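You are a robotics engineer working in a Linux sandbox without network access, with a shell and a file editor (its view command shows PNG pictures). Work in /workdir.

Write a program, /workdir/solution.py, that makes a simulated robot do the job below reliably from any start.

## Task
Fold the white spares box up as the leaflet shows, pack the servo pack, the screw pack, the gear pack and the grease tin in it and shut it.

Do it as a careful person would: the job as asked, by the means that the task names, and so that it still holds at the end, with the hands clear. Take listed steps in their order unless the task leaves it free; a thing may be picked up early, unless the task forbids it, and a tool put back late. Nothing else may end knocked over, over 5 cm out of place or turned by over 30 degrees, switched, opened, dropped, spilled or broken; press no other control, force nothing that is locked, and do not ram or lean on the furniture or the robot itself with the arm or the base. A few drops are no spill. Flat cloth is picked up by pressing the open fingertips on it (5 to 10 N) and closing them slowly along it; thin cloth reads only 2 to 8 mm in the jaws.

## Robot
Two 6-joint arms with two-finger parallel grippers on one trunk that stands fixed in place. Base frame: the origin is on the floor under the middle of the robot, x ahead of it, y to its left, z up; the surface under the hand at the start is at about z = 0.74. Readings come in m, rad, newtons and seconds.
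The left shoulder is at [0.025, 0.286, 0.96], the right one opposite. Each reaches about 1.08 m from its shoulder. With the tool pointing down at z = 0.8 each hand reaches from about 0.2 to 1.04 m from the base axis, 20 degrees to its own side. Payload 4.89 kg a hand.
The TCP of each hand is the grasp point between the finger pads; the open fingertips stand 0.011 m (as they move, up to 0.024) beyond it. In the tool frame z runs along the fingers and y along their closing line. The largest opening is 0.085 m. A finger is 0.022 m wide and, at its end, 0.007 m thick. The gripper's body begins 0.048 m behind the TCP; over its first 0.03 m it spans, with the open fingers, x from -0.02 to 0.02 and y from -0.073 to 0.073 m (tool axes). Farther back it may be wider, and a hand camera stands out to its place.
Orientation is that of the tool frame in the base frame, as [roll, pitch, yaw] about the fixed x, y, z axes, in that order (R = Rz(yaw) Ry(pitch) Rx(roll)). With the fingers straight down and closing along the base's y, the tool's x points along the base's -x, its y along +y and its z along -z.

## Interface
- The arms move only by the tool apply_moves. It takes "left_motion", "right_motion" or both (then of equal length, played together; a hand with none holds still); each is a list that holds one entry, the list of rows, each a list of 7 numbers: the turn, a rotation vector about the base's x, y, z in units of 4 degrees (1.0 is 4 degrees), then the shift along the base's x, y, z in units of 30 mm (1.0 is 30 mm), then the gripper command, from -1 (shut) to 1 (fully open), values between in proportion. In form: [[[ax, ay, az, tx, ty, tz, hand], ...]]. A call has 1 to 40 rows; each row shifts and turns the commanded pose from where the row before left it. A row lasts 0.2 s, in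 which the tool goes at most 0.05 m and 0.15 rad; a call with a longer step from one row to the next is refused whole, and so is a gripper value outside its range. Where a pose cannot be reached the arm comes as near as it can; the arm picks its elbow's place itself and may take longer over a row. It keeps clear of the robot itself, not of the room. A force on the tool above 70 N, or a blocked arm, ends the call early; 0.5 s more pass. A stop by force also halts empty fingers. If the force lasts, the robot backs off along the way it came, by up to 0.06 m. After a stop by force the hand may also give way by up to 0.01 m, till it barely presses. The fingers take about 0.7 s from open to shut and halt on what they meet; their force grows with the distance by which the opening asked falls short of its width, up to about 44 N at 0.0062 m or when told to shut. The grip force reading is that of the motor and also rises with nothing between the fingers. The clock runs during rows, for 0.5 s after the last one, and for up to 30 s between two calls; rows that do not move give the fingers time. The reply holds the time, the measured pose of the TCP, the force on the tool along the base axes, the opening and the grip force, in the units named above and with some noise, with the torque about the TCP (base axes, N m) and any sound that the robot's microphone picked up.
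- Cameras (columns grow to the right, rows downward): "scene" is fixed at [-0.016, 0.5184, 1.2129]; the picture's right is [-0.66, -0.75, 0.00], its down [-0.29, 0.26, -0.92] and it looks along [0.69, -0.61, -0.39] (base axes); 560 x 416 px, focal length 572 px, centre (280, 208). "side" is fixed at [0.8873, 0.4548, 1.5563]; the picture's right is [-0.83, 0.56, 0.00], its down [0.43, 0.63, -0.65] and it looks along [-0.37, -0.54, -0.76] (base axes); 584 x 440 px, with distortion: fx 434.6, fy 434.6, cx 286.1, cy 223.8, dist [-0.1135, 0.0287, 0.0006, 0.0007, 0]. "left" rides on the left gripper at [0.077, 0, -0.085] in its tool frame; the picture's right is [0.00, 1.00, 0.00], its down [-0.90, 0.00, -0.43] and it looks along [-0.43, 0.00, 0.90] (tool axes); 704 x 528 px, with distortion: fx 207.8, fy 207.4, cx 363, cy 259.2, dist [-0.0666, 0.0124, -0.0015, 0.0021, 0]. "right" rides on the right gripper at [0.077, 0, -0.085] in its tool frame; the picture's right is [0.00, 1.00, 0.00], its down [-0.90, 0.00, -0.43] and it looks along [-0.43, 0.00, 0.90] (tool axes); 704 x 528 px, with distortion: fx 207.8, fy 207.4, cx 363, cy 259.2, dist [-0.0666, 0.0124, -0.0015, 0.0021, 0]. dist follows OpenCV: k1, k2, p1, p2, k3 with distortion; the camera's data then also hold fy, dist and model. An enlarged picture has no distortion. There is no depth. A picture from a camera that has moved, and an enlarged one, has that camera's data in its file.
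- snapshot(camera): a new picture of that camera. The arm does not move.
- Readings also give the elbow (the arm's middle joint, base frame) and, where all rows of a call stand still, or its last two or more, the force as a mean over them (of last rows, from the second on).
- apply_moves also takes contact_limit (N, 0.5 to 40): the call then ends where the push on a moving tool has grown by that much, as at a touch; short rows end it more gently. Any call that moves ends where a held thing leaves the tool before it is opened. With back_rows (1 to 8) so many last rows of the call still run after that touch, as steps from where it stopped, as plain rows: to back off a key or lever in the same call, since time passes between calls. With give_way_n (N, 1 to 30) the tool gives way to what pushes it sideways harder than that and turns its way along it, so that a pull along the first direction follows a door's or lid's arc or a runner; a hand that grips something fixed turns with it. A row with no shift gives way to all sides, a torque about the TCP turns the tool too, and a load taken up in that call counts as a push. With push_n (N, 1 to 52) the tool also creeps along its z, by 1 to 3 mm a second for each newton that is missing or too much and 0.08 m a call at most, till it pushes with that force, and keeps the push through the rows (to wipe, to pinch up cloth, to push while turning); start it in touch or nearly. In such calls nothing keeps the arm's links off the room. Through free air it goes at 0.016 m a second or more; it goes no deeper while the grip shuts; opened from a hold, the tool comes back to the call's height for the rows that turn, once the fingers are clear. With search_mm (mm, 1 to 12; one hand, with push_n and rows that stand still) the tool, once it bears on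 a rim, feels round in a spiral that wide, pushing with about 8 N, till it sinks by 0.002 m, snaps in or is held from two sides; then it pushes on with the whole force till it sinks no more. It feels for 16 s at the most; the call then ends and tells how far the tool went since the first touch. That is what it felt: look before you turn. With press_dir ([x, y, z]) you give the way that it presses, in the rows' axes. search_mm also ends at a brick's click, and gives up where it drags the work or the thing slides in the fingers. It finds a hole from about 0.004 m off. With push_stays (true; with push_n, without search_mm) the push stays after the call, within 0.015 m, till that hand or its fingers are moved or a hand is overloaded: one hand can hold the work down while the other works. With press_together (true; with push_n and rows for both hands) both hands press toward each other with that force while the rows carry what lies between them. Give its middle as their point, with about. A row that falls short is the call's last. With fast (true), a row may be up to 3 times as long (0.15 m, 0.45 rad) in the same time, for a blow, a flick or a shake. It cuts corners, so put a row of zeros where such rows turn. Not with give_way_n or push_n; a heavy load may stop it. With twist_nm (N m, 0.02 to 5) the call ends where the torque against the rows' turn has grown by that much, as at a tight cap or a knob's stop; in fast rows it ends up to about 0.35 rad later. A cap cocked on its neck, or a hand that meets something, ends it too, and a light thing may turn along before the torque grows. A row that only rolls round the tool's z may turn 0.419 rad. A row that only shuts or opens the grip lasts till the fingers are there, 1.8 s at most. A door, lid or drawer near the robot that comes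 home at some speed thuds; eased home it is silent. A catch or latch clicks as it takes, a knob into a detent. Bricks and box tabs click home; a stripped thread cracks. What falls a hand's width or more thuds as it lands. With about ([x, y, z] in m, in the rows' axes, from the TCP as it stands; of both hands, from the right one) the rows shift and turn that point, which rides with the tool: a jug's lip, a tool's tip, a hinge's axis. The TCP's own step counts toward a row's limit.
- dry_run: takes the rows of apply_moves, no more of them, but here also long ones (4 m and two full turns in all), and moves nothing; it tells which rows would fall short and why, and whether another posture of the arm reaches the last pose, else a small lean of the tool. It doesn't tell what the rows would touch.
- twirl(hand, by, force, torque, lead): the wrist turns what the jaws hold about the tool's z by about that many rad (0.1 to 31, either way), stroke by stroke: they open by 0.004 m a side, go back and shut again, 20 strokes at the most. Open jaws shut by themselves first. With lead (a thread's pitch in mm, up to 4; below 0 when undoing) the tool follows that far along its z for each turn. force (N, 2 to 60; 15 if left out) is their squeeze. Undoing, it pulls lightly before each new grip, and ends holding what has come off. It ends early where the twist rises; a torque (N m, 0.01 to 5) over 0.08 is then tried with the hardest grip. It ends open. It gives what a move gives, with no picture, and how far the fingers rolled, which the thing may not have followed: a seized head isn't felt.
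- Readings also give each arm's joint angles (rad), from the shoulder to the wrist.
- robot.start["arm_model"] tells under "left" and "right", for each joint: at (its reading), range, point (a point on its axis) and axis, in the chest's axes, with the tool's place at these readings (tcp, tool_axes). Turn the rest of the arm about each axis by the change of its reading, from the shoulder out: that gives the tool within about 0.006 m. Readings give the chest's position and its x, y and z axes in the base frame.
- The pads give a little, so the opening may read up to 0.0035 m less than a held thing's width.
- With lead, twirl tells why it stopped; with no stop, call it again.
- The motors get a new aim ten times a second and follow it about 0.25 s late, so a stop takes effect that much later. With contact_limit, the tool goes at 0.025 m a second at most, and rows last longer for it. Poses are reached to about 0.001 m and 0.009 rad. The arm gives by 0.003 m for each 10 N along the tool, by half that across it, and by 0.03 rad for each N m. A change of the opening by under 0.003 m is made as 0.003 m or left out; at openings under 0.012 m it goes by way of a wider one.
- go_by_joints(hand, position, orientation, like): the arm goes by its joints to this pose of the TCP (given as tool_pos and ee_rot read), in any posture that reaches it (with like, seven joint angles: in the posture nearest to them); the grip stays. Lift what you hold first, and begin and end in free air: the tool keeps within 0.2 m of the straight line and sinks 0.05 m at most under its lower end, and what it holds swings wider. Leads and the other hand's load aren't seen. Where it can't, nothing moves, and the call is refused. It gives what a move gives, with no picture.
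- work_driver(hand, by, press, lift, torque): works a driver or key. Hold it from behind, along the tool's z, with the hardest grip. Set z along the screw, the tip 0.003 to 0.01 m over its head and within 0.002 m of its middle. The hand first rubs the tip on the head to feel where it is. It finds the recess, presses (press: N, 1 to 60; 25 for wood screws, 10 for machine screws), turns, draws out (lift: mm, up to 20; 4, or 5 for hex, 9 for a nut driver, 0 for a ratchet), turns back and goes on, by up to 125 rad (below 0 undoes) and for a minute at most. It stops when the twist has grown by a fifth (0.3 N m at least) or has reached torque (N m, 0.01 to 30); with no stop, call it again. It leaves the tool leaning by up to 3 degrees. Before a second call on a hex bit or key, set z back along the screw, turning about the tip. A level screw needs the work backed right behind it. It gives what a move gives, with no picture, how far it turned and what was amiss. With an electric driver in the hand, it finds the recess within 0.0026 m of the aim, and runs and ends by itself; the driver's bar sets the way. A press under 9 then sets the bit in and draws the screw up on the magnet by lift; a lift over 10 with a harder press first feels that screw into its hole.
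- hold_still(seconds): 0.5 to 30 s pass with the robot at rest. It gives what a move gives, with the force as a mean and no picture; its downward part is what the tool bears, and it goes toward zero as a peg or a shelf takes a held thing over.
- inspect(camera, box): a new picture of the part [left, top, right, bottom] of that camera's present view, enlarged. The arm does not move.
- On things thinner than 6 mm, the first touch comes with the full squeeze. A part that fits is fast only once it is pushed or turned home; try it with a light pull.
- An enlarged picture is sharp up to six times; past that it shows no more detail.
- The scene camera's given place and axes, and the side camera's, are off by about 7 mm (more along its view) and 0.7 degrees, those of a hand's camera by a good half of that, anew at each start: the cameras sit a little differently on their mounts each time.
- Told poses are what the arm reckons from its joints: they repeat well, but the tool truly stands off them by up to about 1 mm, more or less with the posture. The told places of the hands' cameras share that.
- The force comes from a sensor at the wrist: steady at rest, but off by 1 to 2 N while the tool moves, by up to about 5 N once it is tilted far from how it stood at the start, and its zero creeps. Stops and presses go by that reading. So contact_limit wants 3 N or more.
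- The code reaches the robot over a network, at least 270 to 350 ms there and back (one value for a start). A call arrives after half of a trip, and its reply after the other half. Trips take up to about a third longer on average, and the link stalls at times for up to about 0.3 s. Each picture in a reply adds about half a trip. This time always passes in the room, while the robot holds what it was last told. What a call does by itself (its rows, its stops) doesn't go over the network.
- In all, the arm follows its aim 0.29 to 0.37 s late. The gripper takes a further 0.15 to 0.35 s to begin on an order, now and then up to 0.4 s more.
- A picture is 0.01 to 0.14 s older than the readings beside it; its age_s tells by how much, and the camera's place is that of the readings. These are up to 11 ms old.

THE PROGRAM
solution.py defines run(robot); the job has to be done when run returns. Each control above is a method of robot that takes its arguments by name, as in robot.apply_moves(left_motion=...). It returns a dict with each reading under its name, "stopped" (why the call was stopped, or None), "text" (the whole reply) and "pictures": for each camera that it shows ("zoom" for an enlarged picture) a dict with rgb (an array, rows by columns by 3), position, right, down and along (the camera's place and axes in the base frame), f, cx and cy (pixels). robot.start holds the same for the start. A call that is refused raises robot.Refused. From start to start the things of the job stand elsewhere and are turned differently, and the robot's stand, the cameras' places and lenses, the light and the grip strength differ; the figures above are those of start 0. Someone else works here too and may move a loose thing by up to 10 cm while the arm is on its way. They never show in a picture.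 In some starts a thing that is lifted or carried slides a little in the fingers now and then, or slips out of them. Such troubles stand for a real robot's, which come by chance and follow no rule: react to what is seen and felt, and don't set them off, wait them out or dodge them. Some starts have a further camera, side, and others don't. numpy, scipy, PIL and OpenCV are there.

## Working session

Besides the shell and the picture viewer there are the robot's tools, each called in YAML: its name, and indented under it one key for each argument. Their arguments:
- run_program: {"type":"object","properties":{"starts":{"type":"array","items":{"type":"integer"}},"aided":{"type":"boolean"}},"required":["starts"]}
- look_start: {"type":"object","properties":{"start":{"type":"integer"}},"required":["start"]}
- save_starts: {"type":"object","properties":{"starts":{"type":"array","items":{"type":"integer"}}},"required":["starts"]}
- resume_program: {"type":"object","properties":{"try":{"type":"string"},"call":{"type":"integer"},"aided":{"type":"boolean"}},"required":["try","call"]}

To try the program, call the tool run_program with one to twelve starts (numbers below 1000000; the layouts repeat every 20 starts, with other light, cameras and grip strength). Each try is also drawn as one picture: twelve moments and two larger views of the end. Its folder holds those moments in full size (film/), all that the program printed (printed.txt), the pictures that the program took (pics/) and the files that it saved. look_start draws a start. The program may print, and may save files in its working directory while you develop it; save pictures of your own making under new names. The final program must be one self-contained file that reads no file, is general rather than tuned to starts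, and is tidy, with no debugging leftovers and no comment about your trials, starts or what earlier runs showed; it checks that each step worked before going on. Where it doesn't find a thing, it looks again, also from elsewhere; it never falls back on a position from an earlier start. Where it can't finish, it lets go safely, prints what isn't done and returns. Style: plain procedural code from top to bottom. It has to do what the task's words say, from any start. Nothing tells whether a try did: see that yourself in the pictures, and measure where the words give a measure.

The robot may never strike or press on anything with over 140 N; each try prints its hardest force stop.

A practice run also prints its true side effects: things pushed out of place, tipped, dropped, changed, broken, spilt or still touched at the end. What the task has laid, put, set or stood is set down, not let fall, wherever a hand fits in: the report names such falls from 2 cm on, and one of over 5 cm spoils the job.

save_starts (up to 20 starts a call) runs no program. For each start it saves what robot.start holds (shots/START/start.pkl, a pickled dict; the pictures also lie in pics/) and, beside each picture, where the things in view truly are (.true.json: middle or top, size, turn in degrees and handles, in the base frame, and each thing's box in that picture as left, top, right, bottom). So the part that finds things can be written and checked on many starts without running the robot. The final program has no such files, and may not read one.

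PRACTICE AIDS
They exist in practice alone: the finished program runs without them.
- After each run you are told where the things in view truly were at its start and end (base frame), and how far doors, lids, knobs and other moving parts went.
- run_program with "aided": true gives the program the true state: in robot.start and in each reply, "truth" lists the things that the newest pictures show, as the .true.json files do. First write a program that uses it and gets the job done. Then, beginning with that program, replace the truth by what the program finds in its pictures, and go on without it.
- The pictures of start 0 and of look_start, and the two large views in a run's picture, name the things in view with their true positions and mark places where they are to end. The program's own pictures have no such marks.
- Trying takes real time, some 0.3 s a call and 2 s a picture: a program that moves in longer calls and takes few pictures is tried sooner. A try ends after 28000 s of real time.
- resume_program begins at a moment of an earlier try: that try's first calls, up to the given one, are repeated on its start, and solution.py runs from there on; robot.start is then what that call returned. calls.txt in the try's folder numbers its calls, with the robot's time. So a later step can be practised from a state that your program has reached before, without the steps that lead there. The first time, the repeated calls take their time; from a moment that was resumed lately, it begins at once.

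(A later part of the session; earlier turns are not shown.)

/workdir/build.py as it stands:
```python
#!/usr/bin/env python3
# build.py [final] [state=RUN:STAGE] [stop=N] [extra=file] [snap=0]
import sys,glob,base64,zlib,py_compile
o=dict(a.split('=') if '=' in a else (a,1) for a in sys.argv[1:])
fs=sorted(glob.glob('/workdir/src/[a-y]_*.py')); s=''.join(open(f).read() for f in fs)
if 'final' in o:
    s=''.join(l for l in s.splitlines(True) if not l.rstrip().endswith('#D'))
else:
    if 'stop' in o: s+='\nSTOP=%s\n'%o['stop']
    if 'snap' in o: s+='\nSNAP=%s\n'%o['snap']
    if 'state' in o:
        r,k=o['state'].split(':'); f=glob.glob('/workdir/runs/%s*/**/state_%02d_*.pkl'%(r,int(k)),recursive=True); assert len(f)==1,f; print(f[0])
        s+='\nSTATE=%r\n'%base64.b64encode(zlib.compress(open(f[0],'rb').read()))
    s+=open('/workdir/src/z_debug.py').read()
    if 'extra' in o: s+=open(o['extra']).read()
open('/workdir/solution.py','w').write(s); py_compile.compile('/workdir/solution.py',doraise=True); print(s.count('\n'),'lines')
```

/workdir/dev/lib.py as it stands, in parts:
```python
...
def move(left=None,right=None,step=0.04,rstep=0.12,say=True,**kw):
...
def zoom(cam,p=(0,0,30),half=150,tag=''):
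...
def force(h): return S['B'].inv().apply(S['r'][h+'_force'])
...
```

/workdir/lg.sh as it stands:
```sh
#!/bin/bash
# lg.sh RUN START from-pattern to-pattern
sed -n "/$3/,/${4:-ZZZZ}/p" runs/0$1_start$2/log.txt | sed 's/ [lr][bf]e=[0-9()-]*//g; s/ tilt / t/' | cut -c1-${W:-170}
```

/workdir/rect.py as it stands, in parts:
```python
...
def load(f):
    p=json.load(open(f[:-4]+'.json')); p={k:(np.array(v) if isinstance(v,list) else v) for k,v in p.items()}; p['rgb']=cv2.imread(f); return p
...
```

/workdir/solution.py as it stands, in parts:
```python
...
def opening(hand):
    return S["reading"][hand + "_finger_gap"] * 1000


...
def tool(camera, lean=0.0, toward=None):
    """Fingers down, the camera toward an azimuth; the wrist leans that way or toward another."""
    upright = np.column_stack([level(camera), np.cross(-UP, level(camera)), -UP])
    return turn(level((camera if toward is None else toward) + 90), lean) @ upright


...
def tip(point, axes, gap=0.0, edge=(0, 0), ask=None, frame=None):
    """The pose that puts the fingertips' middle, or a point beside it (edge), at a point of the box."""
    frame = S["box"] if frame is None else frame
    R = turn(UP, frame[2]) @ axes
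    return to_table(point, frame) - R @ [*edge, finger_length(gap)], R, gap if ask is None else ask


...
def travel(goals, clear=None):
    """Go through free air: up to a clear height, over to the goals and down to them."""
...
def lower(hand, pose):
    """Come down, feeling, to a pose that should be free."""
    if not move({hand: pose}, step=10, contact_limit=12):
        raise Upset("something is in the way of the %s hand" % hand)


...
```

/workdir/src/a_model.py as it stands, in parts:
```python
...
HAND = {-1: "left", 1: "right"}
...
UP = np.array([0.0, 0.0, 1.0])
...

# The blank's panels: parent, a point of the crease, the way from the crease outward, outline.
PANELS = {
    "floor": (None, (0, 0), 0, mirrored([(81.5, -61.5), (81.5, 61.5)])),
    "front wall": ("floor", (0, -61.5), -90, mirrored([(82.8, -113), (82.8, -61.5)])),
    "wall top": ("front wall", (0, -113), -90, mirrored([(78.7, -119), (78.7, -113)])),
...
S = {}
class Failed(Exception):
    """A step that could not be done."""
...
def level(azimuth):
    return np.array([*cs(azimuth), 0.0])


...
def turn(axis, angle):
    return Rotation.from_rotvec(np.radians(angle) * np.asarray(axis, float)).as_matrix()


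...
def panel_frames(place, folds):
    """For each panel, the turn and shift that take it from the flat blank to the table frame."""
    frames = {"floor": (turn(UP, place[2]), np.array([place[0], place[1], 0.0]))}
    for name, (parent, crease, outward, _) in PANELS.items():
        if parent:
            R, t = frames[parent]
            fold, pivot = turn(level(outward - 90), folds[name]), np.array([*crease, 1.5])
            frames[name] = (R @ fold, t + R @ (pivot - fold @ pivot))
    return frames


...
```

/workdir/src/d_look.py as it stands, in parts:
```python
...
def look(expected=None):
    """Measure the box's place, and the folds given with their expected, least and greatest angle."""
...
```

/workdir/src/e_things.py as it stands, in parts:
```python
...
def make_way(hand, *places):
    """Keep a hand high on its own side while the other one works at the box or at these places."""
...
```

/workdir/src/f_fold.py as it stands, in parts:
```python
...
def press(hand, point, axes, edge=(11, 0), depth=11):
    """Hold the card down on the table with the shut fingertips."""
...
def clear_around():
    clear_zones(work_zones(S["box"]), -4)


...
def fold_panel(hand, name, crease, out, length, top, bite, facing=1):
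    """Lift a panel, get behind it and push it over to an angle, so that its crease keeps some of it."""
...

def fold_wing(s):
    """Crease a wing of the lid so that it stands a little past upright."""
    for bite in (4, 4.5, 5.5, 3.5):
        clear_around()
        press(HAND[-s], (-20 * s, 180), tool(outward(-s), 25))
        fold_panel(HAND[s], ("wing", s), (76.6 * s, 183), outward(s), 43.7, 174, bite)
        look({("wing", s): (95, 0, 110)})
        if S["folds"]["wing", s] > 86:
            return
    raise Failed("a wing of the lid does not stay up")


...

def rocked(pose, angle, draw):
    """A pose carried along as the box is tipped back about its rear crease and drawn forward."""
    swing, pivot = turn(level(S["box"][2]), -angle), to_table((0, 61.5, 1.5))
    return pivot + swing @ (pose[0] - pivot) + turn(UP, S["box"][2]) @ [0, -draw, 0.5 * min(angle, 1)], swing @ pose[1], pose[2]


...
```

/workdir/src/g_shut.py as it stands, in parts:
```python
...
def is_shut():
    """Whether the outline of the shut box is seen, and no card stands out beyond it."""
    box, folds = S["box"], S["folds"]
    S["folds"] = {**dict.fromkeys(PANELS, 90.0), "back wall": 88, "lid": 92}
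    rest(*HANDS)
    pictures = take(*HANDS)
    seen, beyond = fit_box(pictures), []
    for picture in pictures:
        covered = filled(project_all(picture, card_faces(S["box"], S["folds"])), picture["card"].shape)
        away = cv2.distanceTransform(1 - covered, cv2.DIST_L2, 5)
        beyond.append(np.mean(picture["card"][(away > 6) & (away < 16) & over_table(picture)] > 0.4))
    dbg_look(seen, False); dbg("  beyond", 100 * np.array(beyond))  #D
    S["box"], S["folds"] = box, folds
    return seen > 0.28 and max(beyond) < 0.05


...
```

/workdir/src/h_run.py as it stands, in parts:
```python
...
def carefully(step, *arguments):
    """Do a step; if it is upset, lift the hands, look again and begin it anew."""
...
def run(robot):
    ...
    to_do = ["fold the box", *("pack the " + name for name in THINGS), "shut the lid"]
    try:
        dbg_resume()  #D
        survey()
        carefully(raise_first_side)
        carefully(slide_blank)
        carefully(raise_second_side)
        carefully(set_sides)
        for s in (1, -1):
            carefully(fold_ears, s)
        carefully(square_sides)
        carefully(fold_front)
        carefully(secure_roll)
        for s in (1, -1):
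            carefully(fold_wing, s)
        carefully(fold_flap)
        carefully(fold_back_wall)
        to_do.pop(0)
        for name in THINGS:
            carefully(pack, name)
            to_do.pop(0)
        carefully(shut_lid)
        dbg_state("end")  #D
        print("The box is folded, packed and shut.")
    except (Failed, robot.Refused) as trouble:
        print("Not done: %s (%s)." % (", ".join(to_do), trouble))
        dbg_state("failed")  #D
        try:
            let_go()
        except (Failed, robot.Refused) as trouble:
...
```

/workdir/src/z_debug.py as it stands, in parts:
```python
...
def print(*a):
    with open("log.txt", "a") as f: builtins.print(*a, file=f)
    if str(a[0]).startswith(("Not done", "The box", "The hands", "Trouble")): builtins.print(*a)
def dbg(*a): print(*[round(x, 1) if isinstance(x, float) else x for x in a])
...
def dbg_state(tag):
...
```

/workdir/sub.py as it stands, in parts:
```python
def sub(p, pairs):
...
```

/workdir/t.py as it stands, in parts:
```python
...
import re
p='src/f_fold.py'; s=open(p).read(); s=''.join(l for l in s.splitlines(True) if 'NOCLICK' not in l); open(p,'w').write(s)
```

View /workdir/m.png

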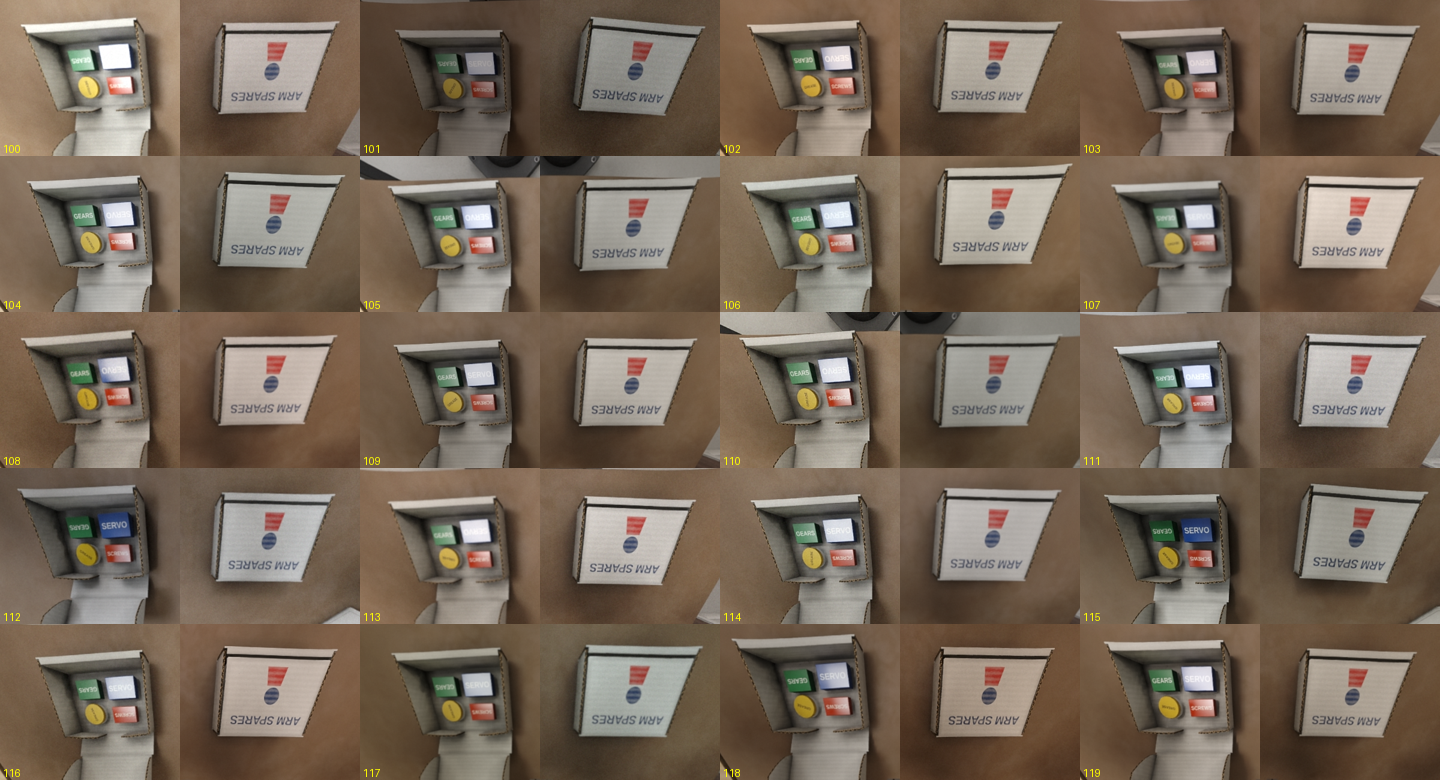

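```bash
cd /workdir && python3 - <<'E'
import glob,json,numpy as np,cv2
for r in ('062_start103','063_start119'):
    L=sorted(glob.glob('runs/%s/pics/*_left.png'%r),key=lambda f:int(f.split('/')[-1].split('_')[0]))
    a,b=L[-4],L[-3]
    pa,pb=(json.load(open(f[:-3]+'json')) for f in (a,b))
    A,B=(cv2.imread(f,0)[40:270,90:350].astype(np.float32) for f in (a,b))
    print(r,a,b,np.round(1000*(np.array(pb['position'])-pa['position']),1),cv2.phaseCorrelate(A,B))
E
ls; ls *.png | head -50
```

```text
062_start103 runs/062_start103/pics/306_left.png runs/062_start103/pics/320_left.png [-1.  -0.3  0.2] ((-0.10827730610657227, 1.5405166293028287), 0.8642342277809426)
063_start119 runs/063_start119/pics/296_left.png runs/063_start119/pics/310_left.png [-0.8 -1.9 -0.6] ((-0.8048989299635139, -0.48492532926685783), 0.804257664386137)
__pycache__
build.py
chk.py
dev
final_v1.py
layouts.pkl
lg.sh
m.png
m_left.png
m_scene.png
mk.sh
mo.py
mont.py
peek.py
pics
rect.py
res.npy
runs
sh.sh
shots
solution.py
src
start0
sub.py
t.py
t2.py
t3.py
t4.py
t5.py
top.py
vt.py
m.png
m_left.png
m_scene.png
```

```bash
cd /workdir && ls pics | head -30; ls runs | head -20; ls runs/001*/pics | head -30; ls dev
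```

```text
002_start13
003_start6
004_start4
005_start4
006_start4
007_start4
008_start4
009_start4
010_start4
011_start4
012_start4
013_start4
014_start4
015_start4
016_start4
017_start4
018_start4
019_start4
020_start4
021_start4
arc.py
close_ok.py
e1.py
lib.py
noclick.py
rock.py
sprung.py
steps.pyls: cannot access 'runs/001*/pics': No such file or directory
```

```bash
cd /workdir && ls runs/002_start13 runs/002_start13/pics runs/003_start6/pics | head -60
```

```text
runs/002_start13:
pics

runs/002_start13/pics:
000_left.json
000_left.png
000_right.json
000_right.png
000_scene.json
000_scene.png
000_side.json
000_side.png

runs/003_start6/pics:
000_left.json
000_left.png
000_right.json
000_right.png
000_scene.json
000_scene.png
000_side.json
000_side.png
003_left.json
003_left.png
004_zoom.json
004_zoom.png
007_left.json
007_left.png
008_zoom.json
008_zoom.png
009_zoom.json
009_zoom.png
010_zoom.json
010_zoom.png
011_zoom.json
011_zoom.png
012_zoom.json
012_zoom.png
014_zoom.json
014_zoom.png
015_zoom.json
015_zoom.png
016_zoom.json
016_zoom.png
```

```bash
cd /workdir && python3 - <<'E'
from PIL import Image
import glob
fs=sorted(glob.glob('runs/003_start6/pics/*zoom.png'))
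ims=[Image.open(f) for f in fs]; print([(f[-12:],i.size) for f,i in zip(fs,ims)])
m=Image.new('RGB',(1500,1140))
for k,i in enumerate(ims[:9]):
    i.thumbnail((500,380)); m.paste(i,((k%3)*500,(k//3)*380))
m.save('m.png')
E
```

```text
[('004_zoom.png', (704, 525)), ('008_zoom.png', (704, 525)), ('009_zoom.png', (560, 416)), ('010_zoom.png', (560, 416)), ('011_zoom.png', (560, 416)), ('012_zoom.png', (560, 416)), ('014_zoom.png', (560, 416)), ('015_zoom.png', (560, 416)), ('016_zoom.png', (560, 416))]
```

View /workdir/m.png

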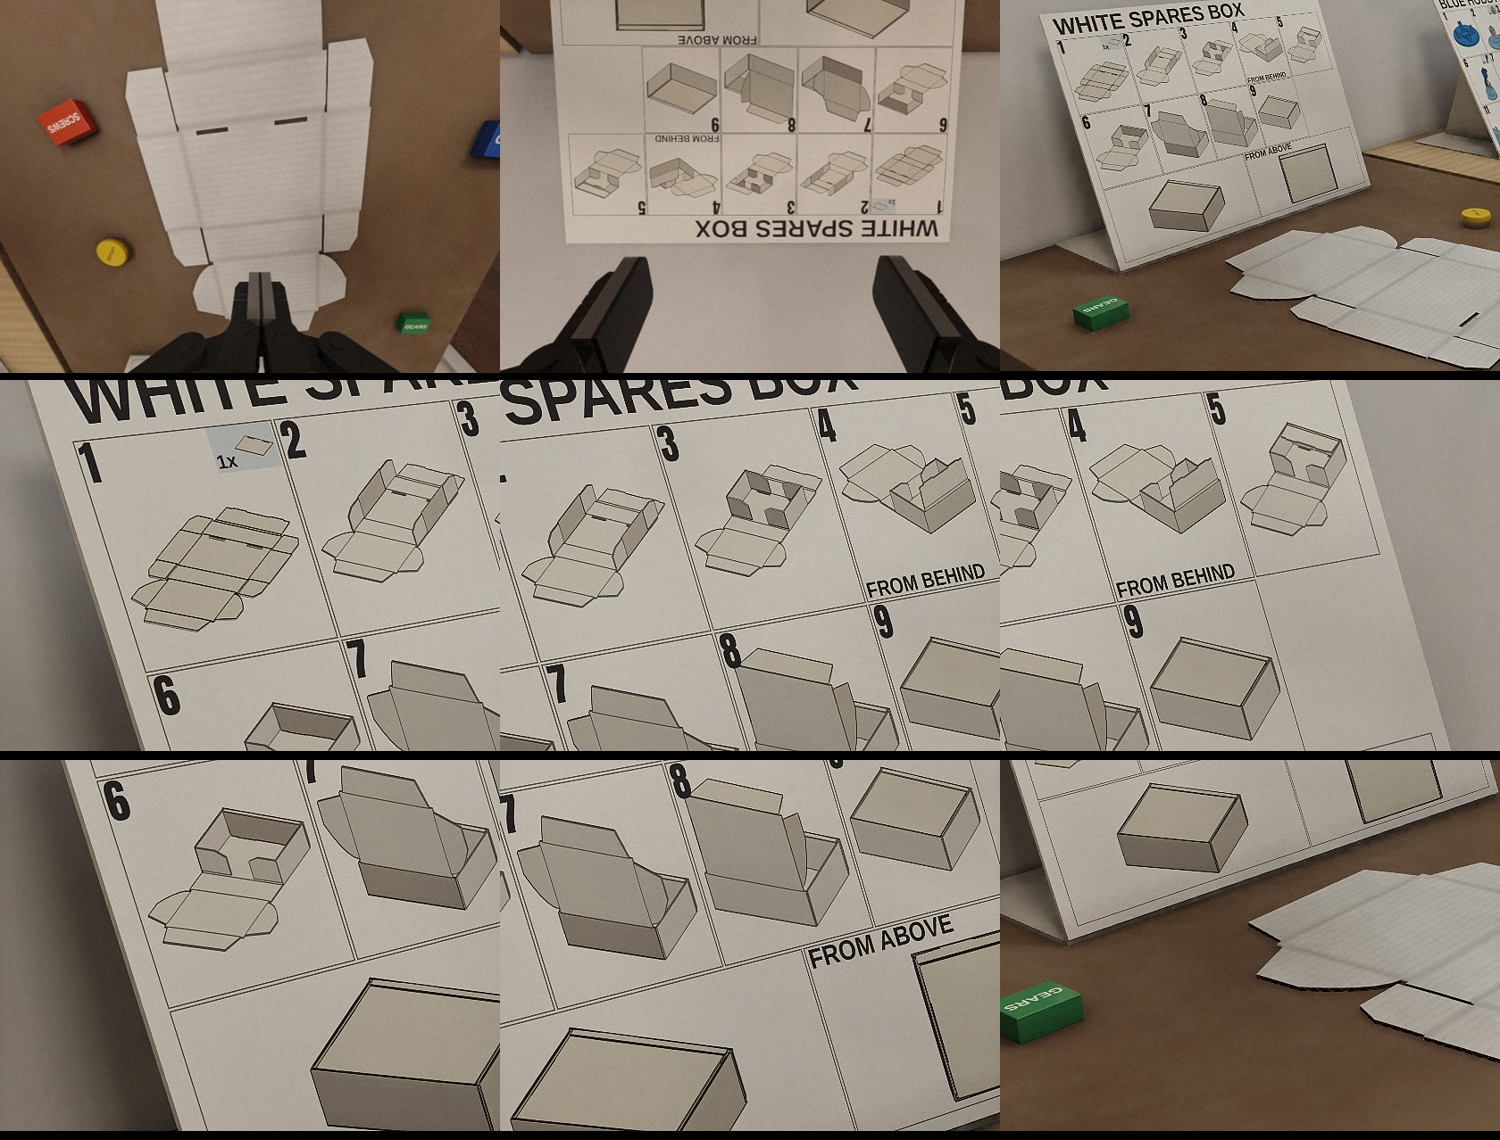

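```bash
cd /workdir && cp -r src src_v1 && cat src/z_debug.py; cat sub.py sh.sh mo.py; ls runs/061_start25/*.pkl; sed -n '/stage 8/,/stage 13/p' runs/061_start25/log.txt | cut -c1-220
```

```text
import pickle, base64, zlib, time
np.set_printoptions(precision=1, suppress=True, linewidth=200)
DBG = {"calls": 0, "truth": {}}
STOP = globals().get("STOP", 99)
SHORT = {"floor": "fl", "front wall": "fw", "wall top": "wt", "inner wall": "iw", "back wall": "bw", "lid": "lid", "flap": "flap"}
for s, n in ((-1, "l"), (1, "r")):
    SHORT["side", s] = n + "s"; SHORT["wing", s] = n + "lw"; SHORT["ear", s, 1] = n + "be"; SHORT["ear", s, -1] = n + "fe"
import builtins
def print(*a):
    with open("log.txt", "a") as f: builtins.print(*a, file=f)
    if str(a[0]).startswith(("Not done", "The box", "The hands", "Trouble")): builtins.print(*a)
def dbg(*a): print(*[round(x, 1) if isinstance(x, float) else x for x in a])
class Spy:
    def __init__(self, robot): self.robot = robot; self.Refused = robot.Refused; self.start = robot.start
    def __getattr__(self, name):
        def call(**kw):
            DBG["calls"] += 1
            r = getattr(self.robot, name)(**kw)
            for t in r.get("truth") or []: DBG["truth"][t["name"].replace("white spares box ", "")] = t
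            return r
        return call
def dbg_reply(r):
    extra = [l for l in r["text"].split("\n") if "joints allow" not in l and not l.startswith(("left_", "right_", "chest", "time_s", "truth", "stopped in", "stops so far"))]
    if extra: print("  >> #%d" % DBG["calls"], " | ".join(extra)[:250])
    if r["stopped"]: print("  ## #%d" % DBG["calls"], r["stopped"][:200], "gaps %.1f %.1f" % (r["left_finger_gap"] * 1000, r["right_finger_gap"] * 1000), np.array(r["left_force"]))
def true_folds():
    return {"".join(w[0] for w in k.split()) if k not in ("lid", "lid flap") else k.split()[-1]: t["now"] for k, t in DBG["truth"].items() if "now" in t}
def true_box():
    T = DBG["truth"]; t = T.get("white spares box")
    if not t: return None
    A = [(0, 0)]; Q = [t["centre"][:2]]
    for k, p in {"left side": (-81.5, 0), "right side": (81.5, 0), "front wall": (0, -61.5), "back wall": (0, 61.5)}.items():
        if k in T: A.append(p); Q.append(T[k]["pivot"][:2])
    if "inside" in T: A.append((0, 1.5)); Q.append(T["inside"]["top"][:2])
    A = np.array(A); Q = np.array(Q) * 1000; best = None
    for y in np.arange(t["yaw"] - .5, t["yaw"] + .51, .05):
        c, s = cs(y); d = Q - A @ np.array([[c, s], [-s, c]]); e = d.var(0).sum() + (y - t["yaw"]) ** 2 * 0.2
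        if best is None or e < best[0]: best = (e, np.r_[d.mean(0), y])
    return best[1]
def dbg_look(seen, searching):
    T = true_folds(); b = true_box()
    e = "" if b is None else "err %s" % np.r_[to_box([*b[:2], 0])[:2], wrap(b[2] - S["box"][2])]
    print("#%d look" % DBG["calls"], S["box"], "%.2f" % seen, "searched" if searching else "", e,
          " ".join("%s=%.0f%s" % (SHORT[k], v, "(%.0f)" % T[SHORT[k]] if SHORT[k] in T else "") for k, v in S["folds"].items() if v != 0))
    DBG["truth"] = {}
def dbg_state(tag):
    if not globals().get("SNAP", True): return
    DBG["truth"] = {}
    cam = "side" if "side" in DBG.get("cams", {}) and tag in ("over", "27", "squeezed", "click") else "scene"
    pic = DBG["cams"][cam]; P = to_table((0, 0, 40)) / 1000 + [0, 0, .74]; d = P - pic["position"]; z = d @ pic["along"]
    u, v, s = pic["cx"] + pic["f"] * (d @ pic["right"]) / z, pic["cy"] + pic["f"] * (d @ pic["down"]) / z, 0.17 * pic["f"] / z
    h, w = pic["shape"]
    S["robot"].inspect(camera=cam, box=[int(max(0, u - s)), int(max(0, v - .75 * s)), int(min(w, u + s)), int(min(h, v + .75 * s))])
    T = true_folds(); b = true_box()
    e = "" if b is None else "box %s tilt %s" % (np.r_[to_box([*b[:2], 0])[:2], wrap(b[2] - S["box"][2])], DBG["truth"]["white spares box"].get("tilt"))
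    print("#%d" % DBG["calls"], tag, e, " ".join("%s=%.0f" % kv for kv in sorted(T.items()) if abs(kv[1]) > 1))
    DBG["truth"] = {}
def dbg_thing(name, place, *more):
    t = DBG["truth"].get(name)
    e = "" if t is None or place is None else "err %s" % np.r_[np.array(t["centre"][:2]) * 1000 - place[:2], (t["yaw"] - place[2] + 90) % 180 - 90]
    print("#%d  thing" % DBG["calls"], name, place, "%.2f" % S.get("score", 0), e, *more)
def dbg_things():
    for n, p in S["things"].items(): dbg_thing(n, p)
def dbg_save(k):
    pickle.dump((k, {a: b for a, b in S.items() if a not in ("robot", "reading", "miss", "edges")}, DBG), open("state_%02d_%03d.pkl" % (k, DBG["calls"]), "wb"))
def dbg_stage(step, *a):
    k = CUR["k"] = CUR["k"] + 1
    if k < CUR["first"]: return True
    if k == CUR["first"] and "TEST" in globals() and TEST(): CUR["first"] = 99; return True
    if k <= STOP: dbg_save(k)
    if k >= STOP: return True
    print("== stage", k, step.__name__, *a, "call", DBG["calls"], "t", S["reading"]["time_s"])
CUR = {"k": -1, "first": 0}
def dbg_resume():
    S["robot"] = Spy(S["robot"])
    if "STATE" not in globals():
        DBG["cams"] = {c: {**{k: v for k, v in p.items() if k != "rgb"}, "shape": p["rgb"].shape[:2]} for c, p in S["robot"].start["pictures"].items()}
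        return
    CUR["first"], state, d = pickle.loads(zlib.decompress(base64.b64decode(STATE))); S.update(state); DBG.update(d)
def sub(p, pairs):
    p='/workdir/src/'+p; s=open(p).read()
    for a,b in pairs:
        if isinstance(a,tuple):
            i=s.index(a[0]); j=s.index(a[1],i) if a[1] else len(s); s=s[:i]+b+s[j:]
        else:
            assert s.count(a)==1,(p,a,s.count(a)); s=s.replace(a,b)
    open(p,'w').write(s)
#!/bin/bash
# sh.sh RUN START [from] [to] : short log
./lg.sh $1 $2 "${3:-.}" "$4" | sed 's/ [lr]lw=[0-9()]*//g; s/ [lr]s=[0-9()]*//g'
import sys,glob,cv2,numpy as np
# mo.py run [cols] [width] [picture numbers...]
d=sorted(glob.glob('/workdir/runs/%03d*'%int(sys.argv[1])))[0] if sys.argv[1].isdigit() else sys.argv[1]
cols=int(sys.argv[2]) if len(sys.argv)>2 else 3; w=int(sys.argv[3]) if len(sys.argv)>3 else 480
fs=[f for f in sorted(glob.glob(d+'/pics/*.png')) if '/000_' not in f]
if len(sys.argv)>4:
    idx=[]
    for a in sys.argv[4:]:
        if ':' in a:
            idx+=list(range(len(fs)))[slice(*[int(x) if x else None for x in a.split(':')])]
        else: idx.append(int(a))
    fs=[fs[i] for i in idx]
ims=[]
for f in fs:
    im=cv2.imread(f); im=cv2.resize(im,(w,w*3//4),interpolation=cv2.INTER_AREA)
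    g=np.percentile(im,99); im=np.clip(255*(im/g)**0.75,0,255).astype(np.uint8)
    cv2.putText(im,f.split('/')[-1][:-4],(4,16),0,.5,(0,0,255),1); ims.append(im)
while len(ims)%cols: ims.append(ims[0]*0)
cv2.imwrite('/workdir/m.png',np.vstack([np.hstack(ims[i:i+cols]) for i in range(0,len(ims),cols)])); print(len(fs))
runs/061_start25/state_00_010.pkl
runs/061_start25/state_01_050.pkl
runs/061_start25/state_02_059.pkl
runs/061_start25/state_03_082.pkl
runs/061_start25/state_04_089.pkl
runs/061_start25/state_05_104.pkl
runs/061_start25/state_06_119.pkl
runs/061_start25/state_07_125.pkl
runs/061_start25/state_08_161.pkl
runs/061_start25/state_09_164.pkl
runs/061_start25/state_10_179.pkl
runs/061_start25/state_11_194.pkl
runs/061_start25/state_12_208.pkl
runs/061_start25/state_13_226.pkl
runs/061_start25/state_14_239.pkl
runs/061_start25/state_15_253.pkl
runs/061_start25/state_16_266.pkl
runs/061_start25/state_17_279.pkl
== stage 8 secure_roll call 161 t 465.5
#164 look [538.2  47.6 -87.6] 0.76  err [ 0.3  1.  -0.3] fw=90(89) wt=83(88) iw=97(91) ls=94(90) lfe=90(90) lbe=87(76) rs=93(90) rfe=90(90) rbe=87(82)
== stage 9 fold_wing 1 call 164 t 470.0
bear [-2.2 -1.4 20.3]
  confirm 0.73 [ 0.1  0.3 -0.1]
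  edge off -0.2 felt 7.4
  end 6.3
#179 look [538.4  48.3 -87.5] 0.73  err [ 0.3  1.  -0. ] fw=90 wt=83 iw=97(91) ls=94(90) lfe=90(90) lbe=87(76) rs=93(90) rlw=94(90) rfe=90(90) rbe=87(82)
== stage 10 fold_wing -1 call 179 t 518.4
bear [ 0.6  1.5 17.5]
  confirm 0.63 [-0.3 -0.2  0. ]
  edge off -1.3 felt 8.9
  end 7.2
#194 look [538.2  47.4 -87.4] 0.71  err [0.4 1.  0.2] fw=90 wt=83 iw=97(92) ls=94(90) llw=93(90) lfe=90(90) lbe=87(76) rs=93(90) rlw=94(90) rfe=90(90) rbe=87(82)
== stage 11 fold_flap call 194 t 568.1
bear [ 0.5 -0.9 20.3]
  confirm 0.67 [ 0.1  0.6 -0.1]
  edge off -1.0 felt 9.4
  end 5.9
#208 look [537.   50.9 -88.4] 0.68  err [ 0.2  0.4 -0.1] fw=90 wt=83 iw=97(92) flap=49(47) ls=94(90) llw=93(90) lfe=90(90) lbe=87(76) rs=93(90) rlw=94(90) rfe=90(90) rbe=87(82)
== stage 12 fold_back_wall call 208 t 611.4
bear [-2.1  1.2 40.4]
  clicks 2
#226 look [534.7  51.7 -87.9] 0.63  err [0.1 1.5 0. ] fw=104(89) wt=83(90) iw=97(89) bw=33(33) lid=8(8) flap=49(47) ls=94(89) llw=93(90) lfe=90(90) lbe=87(84) rs=93(89) rlw=94(90) rfe=90(90) rbe=87(84)
== stage 13 pack servo pack call 226 t 664.8
```

```bash
cd /workdir && grep -h -A4 "stage 12" runs/061*/log.txt | grep -o "bw=[0-9()]* lid=[-0-9()]*" | tr '\n' ';'; python3 - <<'E'
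from sub import sub
sub('a_model.py',[('''    """For each panel, the turn and shift that take it from the flat blank to the table frame."""
    frames = {"floor": (turn(UP, place[2]), np.array([place[0], place[1], 0.0]))}
    for name, (parent, crease, outward, _) in PANELS.items():
        if parent:
            R, t = frames[parent]
            fold, pivot = turn(level(outward - 90), folds[name]), np.array([*crease, 1.5])
            frames[name] = (R @ fold, t + R @ (pivot - fold @ pivot))
    return frames
''','''    """For each panel, the turn and shift that take it from the flat blank to the table frame."""
    frames = {"table": (turn(UP, place[2]), np.array([place[0], place[1], 0.0]))}
    for name, (parent, crease, outward, _) in PANELS.items():
        R, t = frames[parent]
        fold, pivot = turn(level(outward - 90), folds[name]), np.array([*crease, 1.5])
        frames[name] = (R @ fold, t + R @ (pivot - fold @ pivot))
    del frames["table"]
    return frames
'''),
('''outline.
PANELS = {
    "floor": (None, (0, 0), 0, mirrored''','''outline.
# The floor's fold is the angle by which the whole box is tipped back about its rear crease.
PANELS = {
    "floor": ("table", (0, 61.5), -90, mirrored''')])
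sub('g_shut.py',[('''90.0), "back wall": 88, "lid": 92}''','''90.0), "floor": 0, "back wall": 88, "lid": 92}''')])
s=open('src/f_fold.py').read()
i=s.index('def fold_wing'); j=s.index('def rocked')
s=s[:i]+s[j:]+'''

def tip_box(back):
    """Take the box by its left side and tip it back till the lid lies on the table, or stand it on its floor."""
    for _ in range(3):
        if (S["folds"]["floor"] > 15) == back:
            return
        clear_around()
        make_way("right")
        first, last = S["folds"]["floor"], S["folds"]["back wall"] * back
        above, wide, shut = (tip((-81.5, -10, z), tool(-90), gap) for z, gap in ((90, 36), (36, 36), (36, 0)))
        travel({"left": rocked(above, first, 0)})
        lower("left", rocked(wide, first, 0))
        move({"left": [rocked(shut, first, 0)] * 4})
        dbg("  pinched", opening("left"), force("left"))  #D
        move({"left": [rocked(shut, angle, 0) for angle in np.linspace(first, last, 12)]}, carrying=True)
        dbg("  tipped", opening("left"), force("left")); dbg_state("tipped")  #D
        move({"left": [rocked(pose, last, 0) for pose in (wide, wide, wide, wide, above)]}, step=15)
        dbg_state("let go")  #D
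        look({"floor": (last, 0, 45), "lid": (3, 0, 10)})
    if (S["folds"]["floor"] > 15) != back:
        raise Failed("the box does not stay " + ("tipped back" if back else "on its floor"))


def fold_wing(s):
    """Crease a wing of the lid so that it stands a little past upright."""
    for bite in (4, 4.5, 5.5, 3.5):
        tip_box(back=True)
        clear_around()
        press(HAND[-s], (-20 * s, 180), tool(outward(-s), 25))
        fold_panel(HAND[s], ("wing", s), (76.6 * s, 183), outward(s), 43.7, 174, bite)
        look({"floor": (S["folds"]["floor"], 0, 45), ("wing", s): (95, 0, 110)})
        if S["folds"]["wing", s] > 86:
            return
    raise Failed("a wing of the lid does not stay up")


def fold_flap():
    """Crease the flap of the lid."""
    for bite in (4, 4.5, 5.5, 3.5):
        tip_box(back=True)
        clear_around()
        press("left", (-35, 170), tool(180, 25))
        fold_panel("right", "flap", (30, 226.3), 90, 42.3, 100, bite, facing=-1)
        look({"floor": (S["folds"]["floor"], 0, 45), "flap": (48, 0, 80)})
        if S["folds"]["flap"] > 38:
            return
    raise Failed("the flap of the lid could not be creased")
'''
open('src/f_fold.py','w').write(s)
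sub('h_run.py',[('''        for s in (1, -1):
            carefully(fold_wing, s)
        carefully(fold_flap)
        carefully(fold_back_wall)
''','''        carefully(fold_back_wall)
        for s in (1, -1):
            carefully(fold_wing, s)
        carefully(fold_flap)
        carefully(tip_box, False)
''')])
E
./build.py state=061_start25:9 stop=14
```

```text
bw=33(33) lid=8(8);bw=31(34) lid=8(6);bw=34(34) lid=2(3);bw=31(32) lid=8(7);bw=33(34) lid=7(6);bw=33(33) lid=8(8);bw=34(34) lid=5(5);bw=33(33) lid=9(9);bw=33(34) lid=1(0);bw=32(32) lid=9(8);/workdir/runs/061_start25/state_09_164.pkl
1710 lines
```

resume_program:
  try: "061_start25"
  call: 164
  aided: true

```text
start 25: the program ran to its end; ended at 876 s after 158 calls; force stops 0; side effects: none; picture: runs/064_start25/film.png
truly, at the start (base frame, m): white spares box middle [0.66, 0.072, 0.741], turned -72.0 degrees; servo pack middle [0.683, 0.345, 0.75], turned 20.0 degrees; white spares box inside top [0.662, 0.072, 0.743], turned -72.0 degrees; screw pack middle [0.572, -0.14, 0.748], turned -67.0 degrees; gear pack middle [0.51, 0.227, 0.748], turned 13.0 degrees; grease tin middle [0.744, -0.197, 0.748], turned -71.0 degrees; white spares box left back ear middle [0.709, 0.2, 0.741], turned to 0.0 degrees (shut 90.0, open 0.0); white spares box left lid wing middle [0.793, 0.217, 0.741], turned to 0.0 degrees (shut 90.0, open 0.0); ring bearing middle [0.6, -0.385, 0.745], turned -90.0 degrees; white spares box right front ear middle [0.611, -0.058, 0.741], turned to -0.0 degrees (shut 90.0, open 0.0); white spares box left side middle [0.626, 0.173, 0.741], turned to -0.0 degrees (shut 90.0, open 0.0); turntable middle [0.72, -0.415, 0.766], turned -90.0 degrees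; white spares box right side middle [0.694, -0.03, 0.741], turned to -0.0 degrees (shut 90.0, open 0.0); base motor middle [0.59, -0.47, 0.755], turned -90.0 degrees; white spares box lid middle [0.821, 0.125, 0.741], turned to -0.0 degrees (shut 90.0, open 0.0); white spares box left front ear middle [0.543, 0.146, 0.741], turned to -0.0 degrees (shut 90.0, open 0.0)
truly, at the end (base frame, m): white spares box middle [0.531, 0.05, 0.741], turned -88.0 degrees; servo pack middle [0.683, 0.345, 0.75], turned 20.0 degrees; white spares box inside top [0.532, 0.05, 0.743], turned -88.0 degrees; screw pack middle [0.59, -0.15, 0.748], turned -90.0 degrees; gear pack middle [0.511, 0.25, 0.748], turned 0.0 degrees; grease tin middle [0.744, -0.197, 0.748], turned -71.0 degrees; white spares box left lid wing middle [0.669, 0.132, 0.819], turned to 88.9 degrees (shut 90.0, open 0.0); white spares box right lid wing middle [0.674, -0.023, 0.819], turned to 89.3 degrees (shut 90.0, open 0.0); white spares box lid flap middle [0.726, 0.056, 0.858], turned to 51.1 degrees (shut 90.0, open 0.0); white spares box left back ear middle [0.59, 0.105, 0.767], turned to 84.5 degrees (shut 90.0, open 0.0); white spares box right back ear middle [0.593, -0.001, 0.767], turned to 83.8 degrees (shut 90.0, open 0.0); white spares box lid middle [0.681, 0.055, 0.802], turned to 6.2 degrees (shut 90.0, open 0.0); white spares box right side middle [0.533, -0.032, 0.767], turned to 89.2 degrees (shut 90.0, open 0.0); white spares box left side middle [0.528, 0.132, 0.767], turned to 89.6 degrees (shut 90.0, open 0.0); white spares box back wall middle [0.614, 0.053, 0.755], turned to 31.2 degrees (shut 90.0, open 0.0); white spares box right front ear middle [0.474, -0.004, 0.767], turned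 to 89.6 degrees (shut 90.0, open 0.0)
truly, parts that move: white spares box left back ear turns from 90 (shut) to 0 (open) degrees: 0 at the start, -42.6 to 152.3 on the way, 84.5 at the end; white spares box left lid wing turns from 90 (shut) to 0 (open) degrees: 0 at the start, 0 to 117.9 on the way, 88.9 at the end; white spares box right front ear turns from 90 (shut) to 0 (open) degrees: -0 at the start, -32.9 to 150.9 on the way, 89.6 at the end; white spares box left side turns from 90 (shut) to 0 (open) degrees: -0 at the start, -0 to 151.9 on the way, 89.6 at the end; white spares box right side turns from 90 (shut) to 0 (open) degrees: -0 at the start, -0 to 149.6 on the way, 89.2 at the end; white spares box lid turns from 90 (shut) to 0 (open) degrees: -0 at the start, -0.1 to 7.8 on the way, 6.2 at the end; white spares box left front ear turns from 90 (shut) to 0 (open) degrees: -0 at the start, -42.2 to 151.4 on the way, 89.6 at the end; white spares box front wall turns from 90 (shut) to 0 (open) degrees: -0 at the start, -0.1 to 90.3 on the way, 89.4 at the end
The box is folded, packed and shut.
```

```bash
cd /workdir && d=$(ls -d runs/* | tail -1); echo $d; cut -c1-250 $d/log.txt
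```

```text
runs/064_start25
== stage 9 fold_back_wall call 164 t 470.9
bear [-2.9  3.2 37.5]
  clicks 2
#178 click box [-0.9 -0.1  0.5] tilt 0 bw=33 fw=90 iw=90 lbe=84 lfe=90 ls=89 rbe=84 rfe=90 rs=89 wt=89
#183 look [536.5  48.4 -86.7] 0.58  err [ 0.4  1.  -0.3] fw=91(89) wt=83(90) iw=97(90) bw=34(33) lid=6(8) ls=94(89) lfe=90(90) lbe=87(84) rs=93(89) rfe=90(90) rbe=87(84)
== stage 10 fold_wing 1 call 183 t 522.9
  pinched 2.9 [ 0.3 -0.4  0.9]
  tipped 2.9 [-0.3  1.1  1.5]
#189 tipped box [ 0.3 11.5 -0.2] tilt 34 bw=34 fw=89 iw=90 lbe=85 lfe=90 ls=90 rbe=84 rfe=90 wt=90
#191 let go box [ 0.5 11.5 -0.2] tilt 34 bw=34 fw=89 iw=90 lbe=85 lfe=90 ls=90 rbe=84 rfe=90 wt=90
#194 look [536.6  48.3 -86.8] 0.86  err [ 0.4 11.3 -0.1] fl=34 fw=91 wt=83(90) iw=97(90) bw=34 lid=9 ls=94(90) lfe=90(90) lbe=87(85) rs=93(89) rfe=90(90) rbe=87(84)
bear [ 0.6 -1.3 19.2]
  confirm 0.38 [4.5 0.7 0. ]
  edge off -0.2 felt 10.3
  end 5.5
#209 look [535.3  48.1 -86.5] 0.60  err [ 0.3  1.7 -0.1] fl=1 fw=91 wt=83(90) iw=97 bw=34(34) lid=9(7) ls=94(90) lfe=90 lbe=87(85) rs=93(89) rlw=94(89) rfe=90(90) rbe=87(84)
== stage 11 fold_wing -1 call 209 t 594.1
  pinched 2.9 [ 0.3 -0.1  0.3]
  tipped 2.9 [-1.5  0.6  3.9]
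#215 tipped box [ 0.2 10.7 -0.4] tilt 32 bw=33 fw=89 iw=90 lbe=85 lfe=90 ls=90 rbe=84 rfe=90 wt=90
#217 let go box [ 0.2 11.1 -0.5] tilt 33 bw=33 fw=89 iw=90 lbe=85 lfe=90 ls=90 rbe=84 rfe=90 wt=90
#220 look [535.5  48.4 -86.7] 0.83  err [ 0.6 10.9 -0.1] fl=34 fw=91 wt=83(90) iw=97(90) bw=34 lid=8 ls=94(90) lfe=90(90) lbe=87(85) rs=93(89) rlw=94(89) rfe=90(90) rbe=87(84)
bear [-0.5  1.2 18.3]
  confirm 0.33 [ 2.6 -0.3  0.1]
  edge off -1.5 felt 5.6
  end 6.4
#235 look [533.8  47.8 -86.7] 0.63  err [ 0.3  1.6 -0.2] fl=1 fw=91 wt=83(90) iw=97 bw=34(33) lid=8(7) ls=94(90) llw=93(89) lfe=90(90) lbe=87(85) rs=93(89) rlw=94(89) rfe=90(90) rbe=87(84)
== stage 12 fold_flap call 235 t 665.0
  pinched 2.9 [ 0.5 -0.1  0.4]
  tipped 2.9 [0.  0.6 1.3]
#241 tipped box [-0.3 10.8 -0.3] tilt 33 bw=33 fw=89 iw=90 lbe=85 lfe=90 llw=89 ls=90 rbe=84 rfe=90 wt=90
#243 let go box [-0.3 11.  -0.3] tilt 33 bw=33 fw=89 iw=90 lbe=85 lfe=90 llw=89 ls=90 rbe=84 rfe=90 wt=90
#246 look [533.3  48.3 -86.9] 0.82  err [ 0.2 11.6  0. ] fl=34 fw=91 wt=83(90) iw=97(90) bw=34 lid=8 ls=94(90) llw=93(89) lfe=90(90) lbe=87(85) rs=93(89) rlw=94(89) rfe=90(90) rbe=87(84)
bear [-0.6 -0.8 22.1]
  confirm 0.37 [ 4.   3.4 -1.5]
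  edge off 0.0 felt 11.8
  end 6.9
#260 look [532.   50.8 -87.9] 0.51  err [0.5 0.2 0. ] fl=3 fw=91 wt=83(89) iw=97 bw=34(32) lid=8(6) flap=-24(48) ls=94(90) llw=93(89) lfe=90 lbe=87(85) rs=93(89) rlw=94(89) rfe=90(90) rbe=87(84)
  pinched 2.9 [ 0.  -0.3  0.3]
  tipped 2.9 [0.2 0.  0.6]
#266 tipped box [0.2 8.1 0. ] tilt 31 bw=32 fw=89 iw=90 lbe=85 lfe=90 llw=89 ls=90 rbe=84 rfe=90 wt=89
#268 let go box [ 0.6  8.8 -0.3] tilt 32 bw=32 fw=89 iw=90 lbe=85 lfe=90 llw=89 ls=90 rbe=84 rfe=90 wt=89
#271 look [530.   50.5 -88. ] 0.50  err [ 0.4 10.8 -0.2] fl=33 fw=91 wt=83(89) iw=97(90) bw=34 lid=18 flap=-24 ls=94(90) llw=93(89) lfe=90(90) lbe=87(85) rs=93(89) rlw=94(89) rfe=90(90) rbe=87(84)
bear [-0.5 -0.8 20. ]
  confirm 0.30 [3.7 1.6 0.1]
  edge off -2.3 felt 2.1
  end 2.1
#284 look [530.1  50.1 -88. ] 0.38  err [-0.6  1.2 -0.5] fl=10 fw=91 wt=83(89) iw=97 bw=34(30) lid=18(6) flap=44(47) ls=94(90) llw=93(89) lfe=90 lbe=87(84) rs=93(89) rlw=94(89) rfe=90(90) rbe=87(84)
#284 look [489.6  47.1 -87.5] 0.22 searched  fl=22 fw=91 wt=83 iw=97 bw=34 lid=18 flap=42 ls=94 llw=93 lfe=90 lbe=87 rs=93 rlw=94 rfe=90 rbe=87
#288 look [522.9  49.5 -87.8] 0.46  err [-0.9  8.2 -0.7] fl=11 fw=91 wt=83(89) iw=97 bw=34 lid=18(6) flap=30(47) ls=94(90) llw=93(89) lfe=90 lbe=87(84) rs=93(89) rlw=94(89) rfe=90(90) rbe=87(84)
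  pinched 2.9 [0.2 0.1 0.6]
  tipped 2.9 [-2.2  2.2 10.9]
#294 tipped box [ 0.8 14.6  0.2] tilt 23 bw=30 fw=89 iw=90 lbe=84 lfe=90 llw=89 ls=90 rbe=84 rfe=90 wt=89
#296 let go box [0.9 9.4 0.2] tilt 0 bw=31 flap=47 iw=90 lbe=84 lfe=90 lid=7 llw=89 ls=90 rbe=84 wt=89
#299 look [532.2  49.5 -87.6] 0.50  err [ 0.3 -0.  -0.2] fl=1 fw=91 wt=83 iw=97 bw=34(31) lid=5(7) flap=30(47) ls=94(90) llw=93(89) lfe=90 lbe=87(84) rs=93(89) rlw=94(89) rfe=90(90) rbe=87(84)
  pinched 2.9 [-0.2 -0.2  0.6]
  tipped 2.9 [-0.6  0.   0.8]
#305 tipped box [-0.3  8.9 -0.3] tilt 32 bw=32 fw=89 iw=90 lbe=85 lfe=90 llw=89 ls=90 rbe=84 rfe=90 wt=89
#307 let go box [-0.3  8.9 -0.3] tilt 32 bw=32 fw=89 iw=90 lbe=85 lfe=90 llw=89 ls=90 rbe=84 rfe=90 wt=89
#310 look [530.   50.1 -87.8] 0.76  err [ 0.3 11.1 -0.1] fl=33 fw=91 wt=83(89) iw=97(90) bw=34 lid=7 flap=30 ls=94(90) llw=93(89) lfe=90(90) lbe=87(85) rs=93(89) rlw=94(89) rfe=90(90) rbe=87(84)
bear [-0.4 -0.3 22.3]
  confirm 0.38 [ 3.1  3.  -1.5]
#321 look [529.6  50.3 -88.1] 0.58  err [ 0.1  1.  -0.1] fl=3 fw=91 wt=83(89) iw=97 bw=34(31) lid=7(6) flap=54(51) ls=94(90) llw=93(89) lfe=90 lbe=87(84) rs=93(89) rlw=94(89) rfe=90(90) rbe=87(84)
== stage 13 tip_box False call 321 t 872.7
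#322 end box [ 0.1  1.  -0.1] tilt 0 bw=31 flap=51 lbe=84 lid=6 llw=89 ls=90 rbe=84 rfe=90 rlw=89 rs=89
The box is folded, packed and shut.
```

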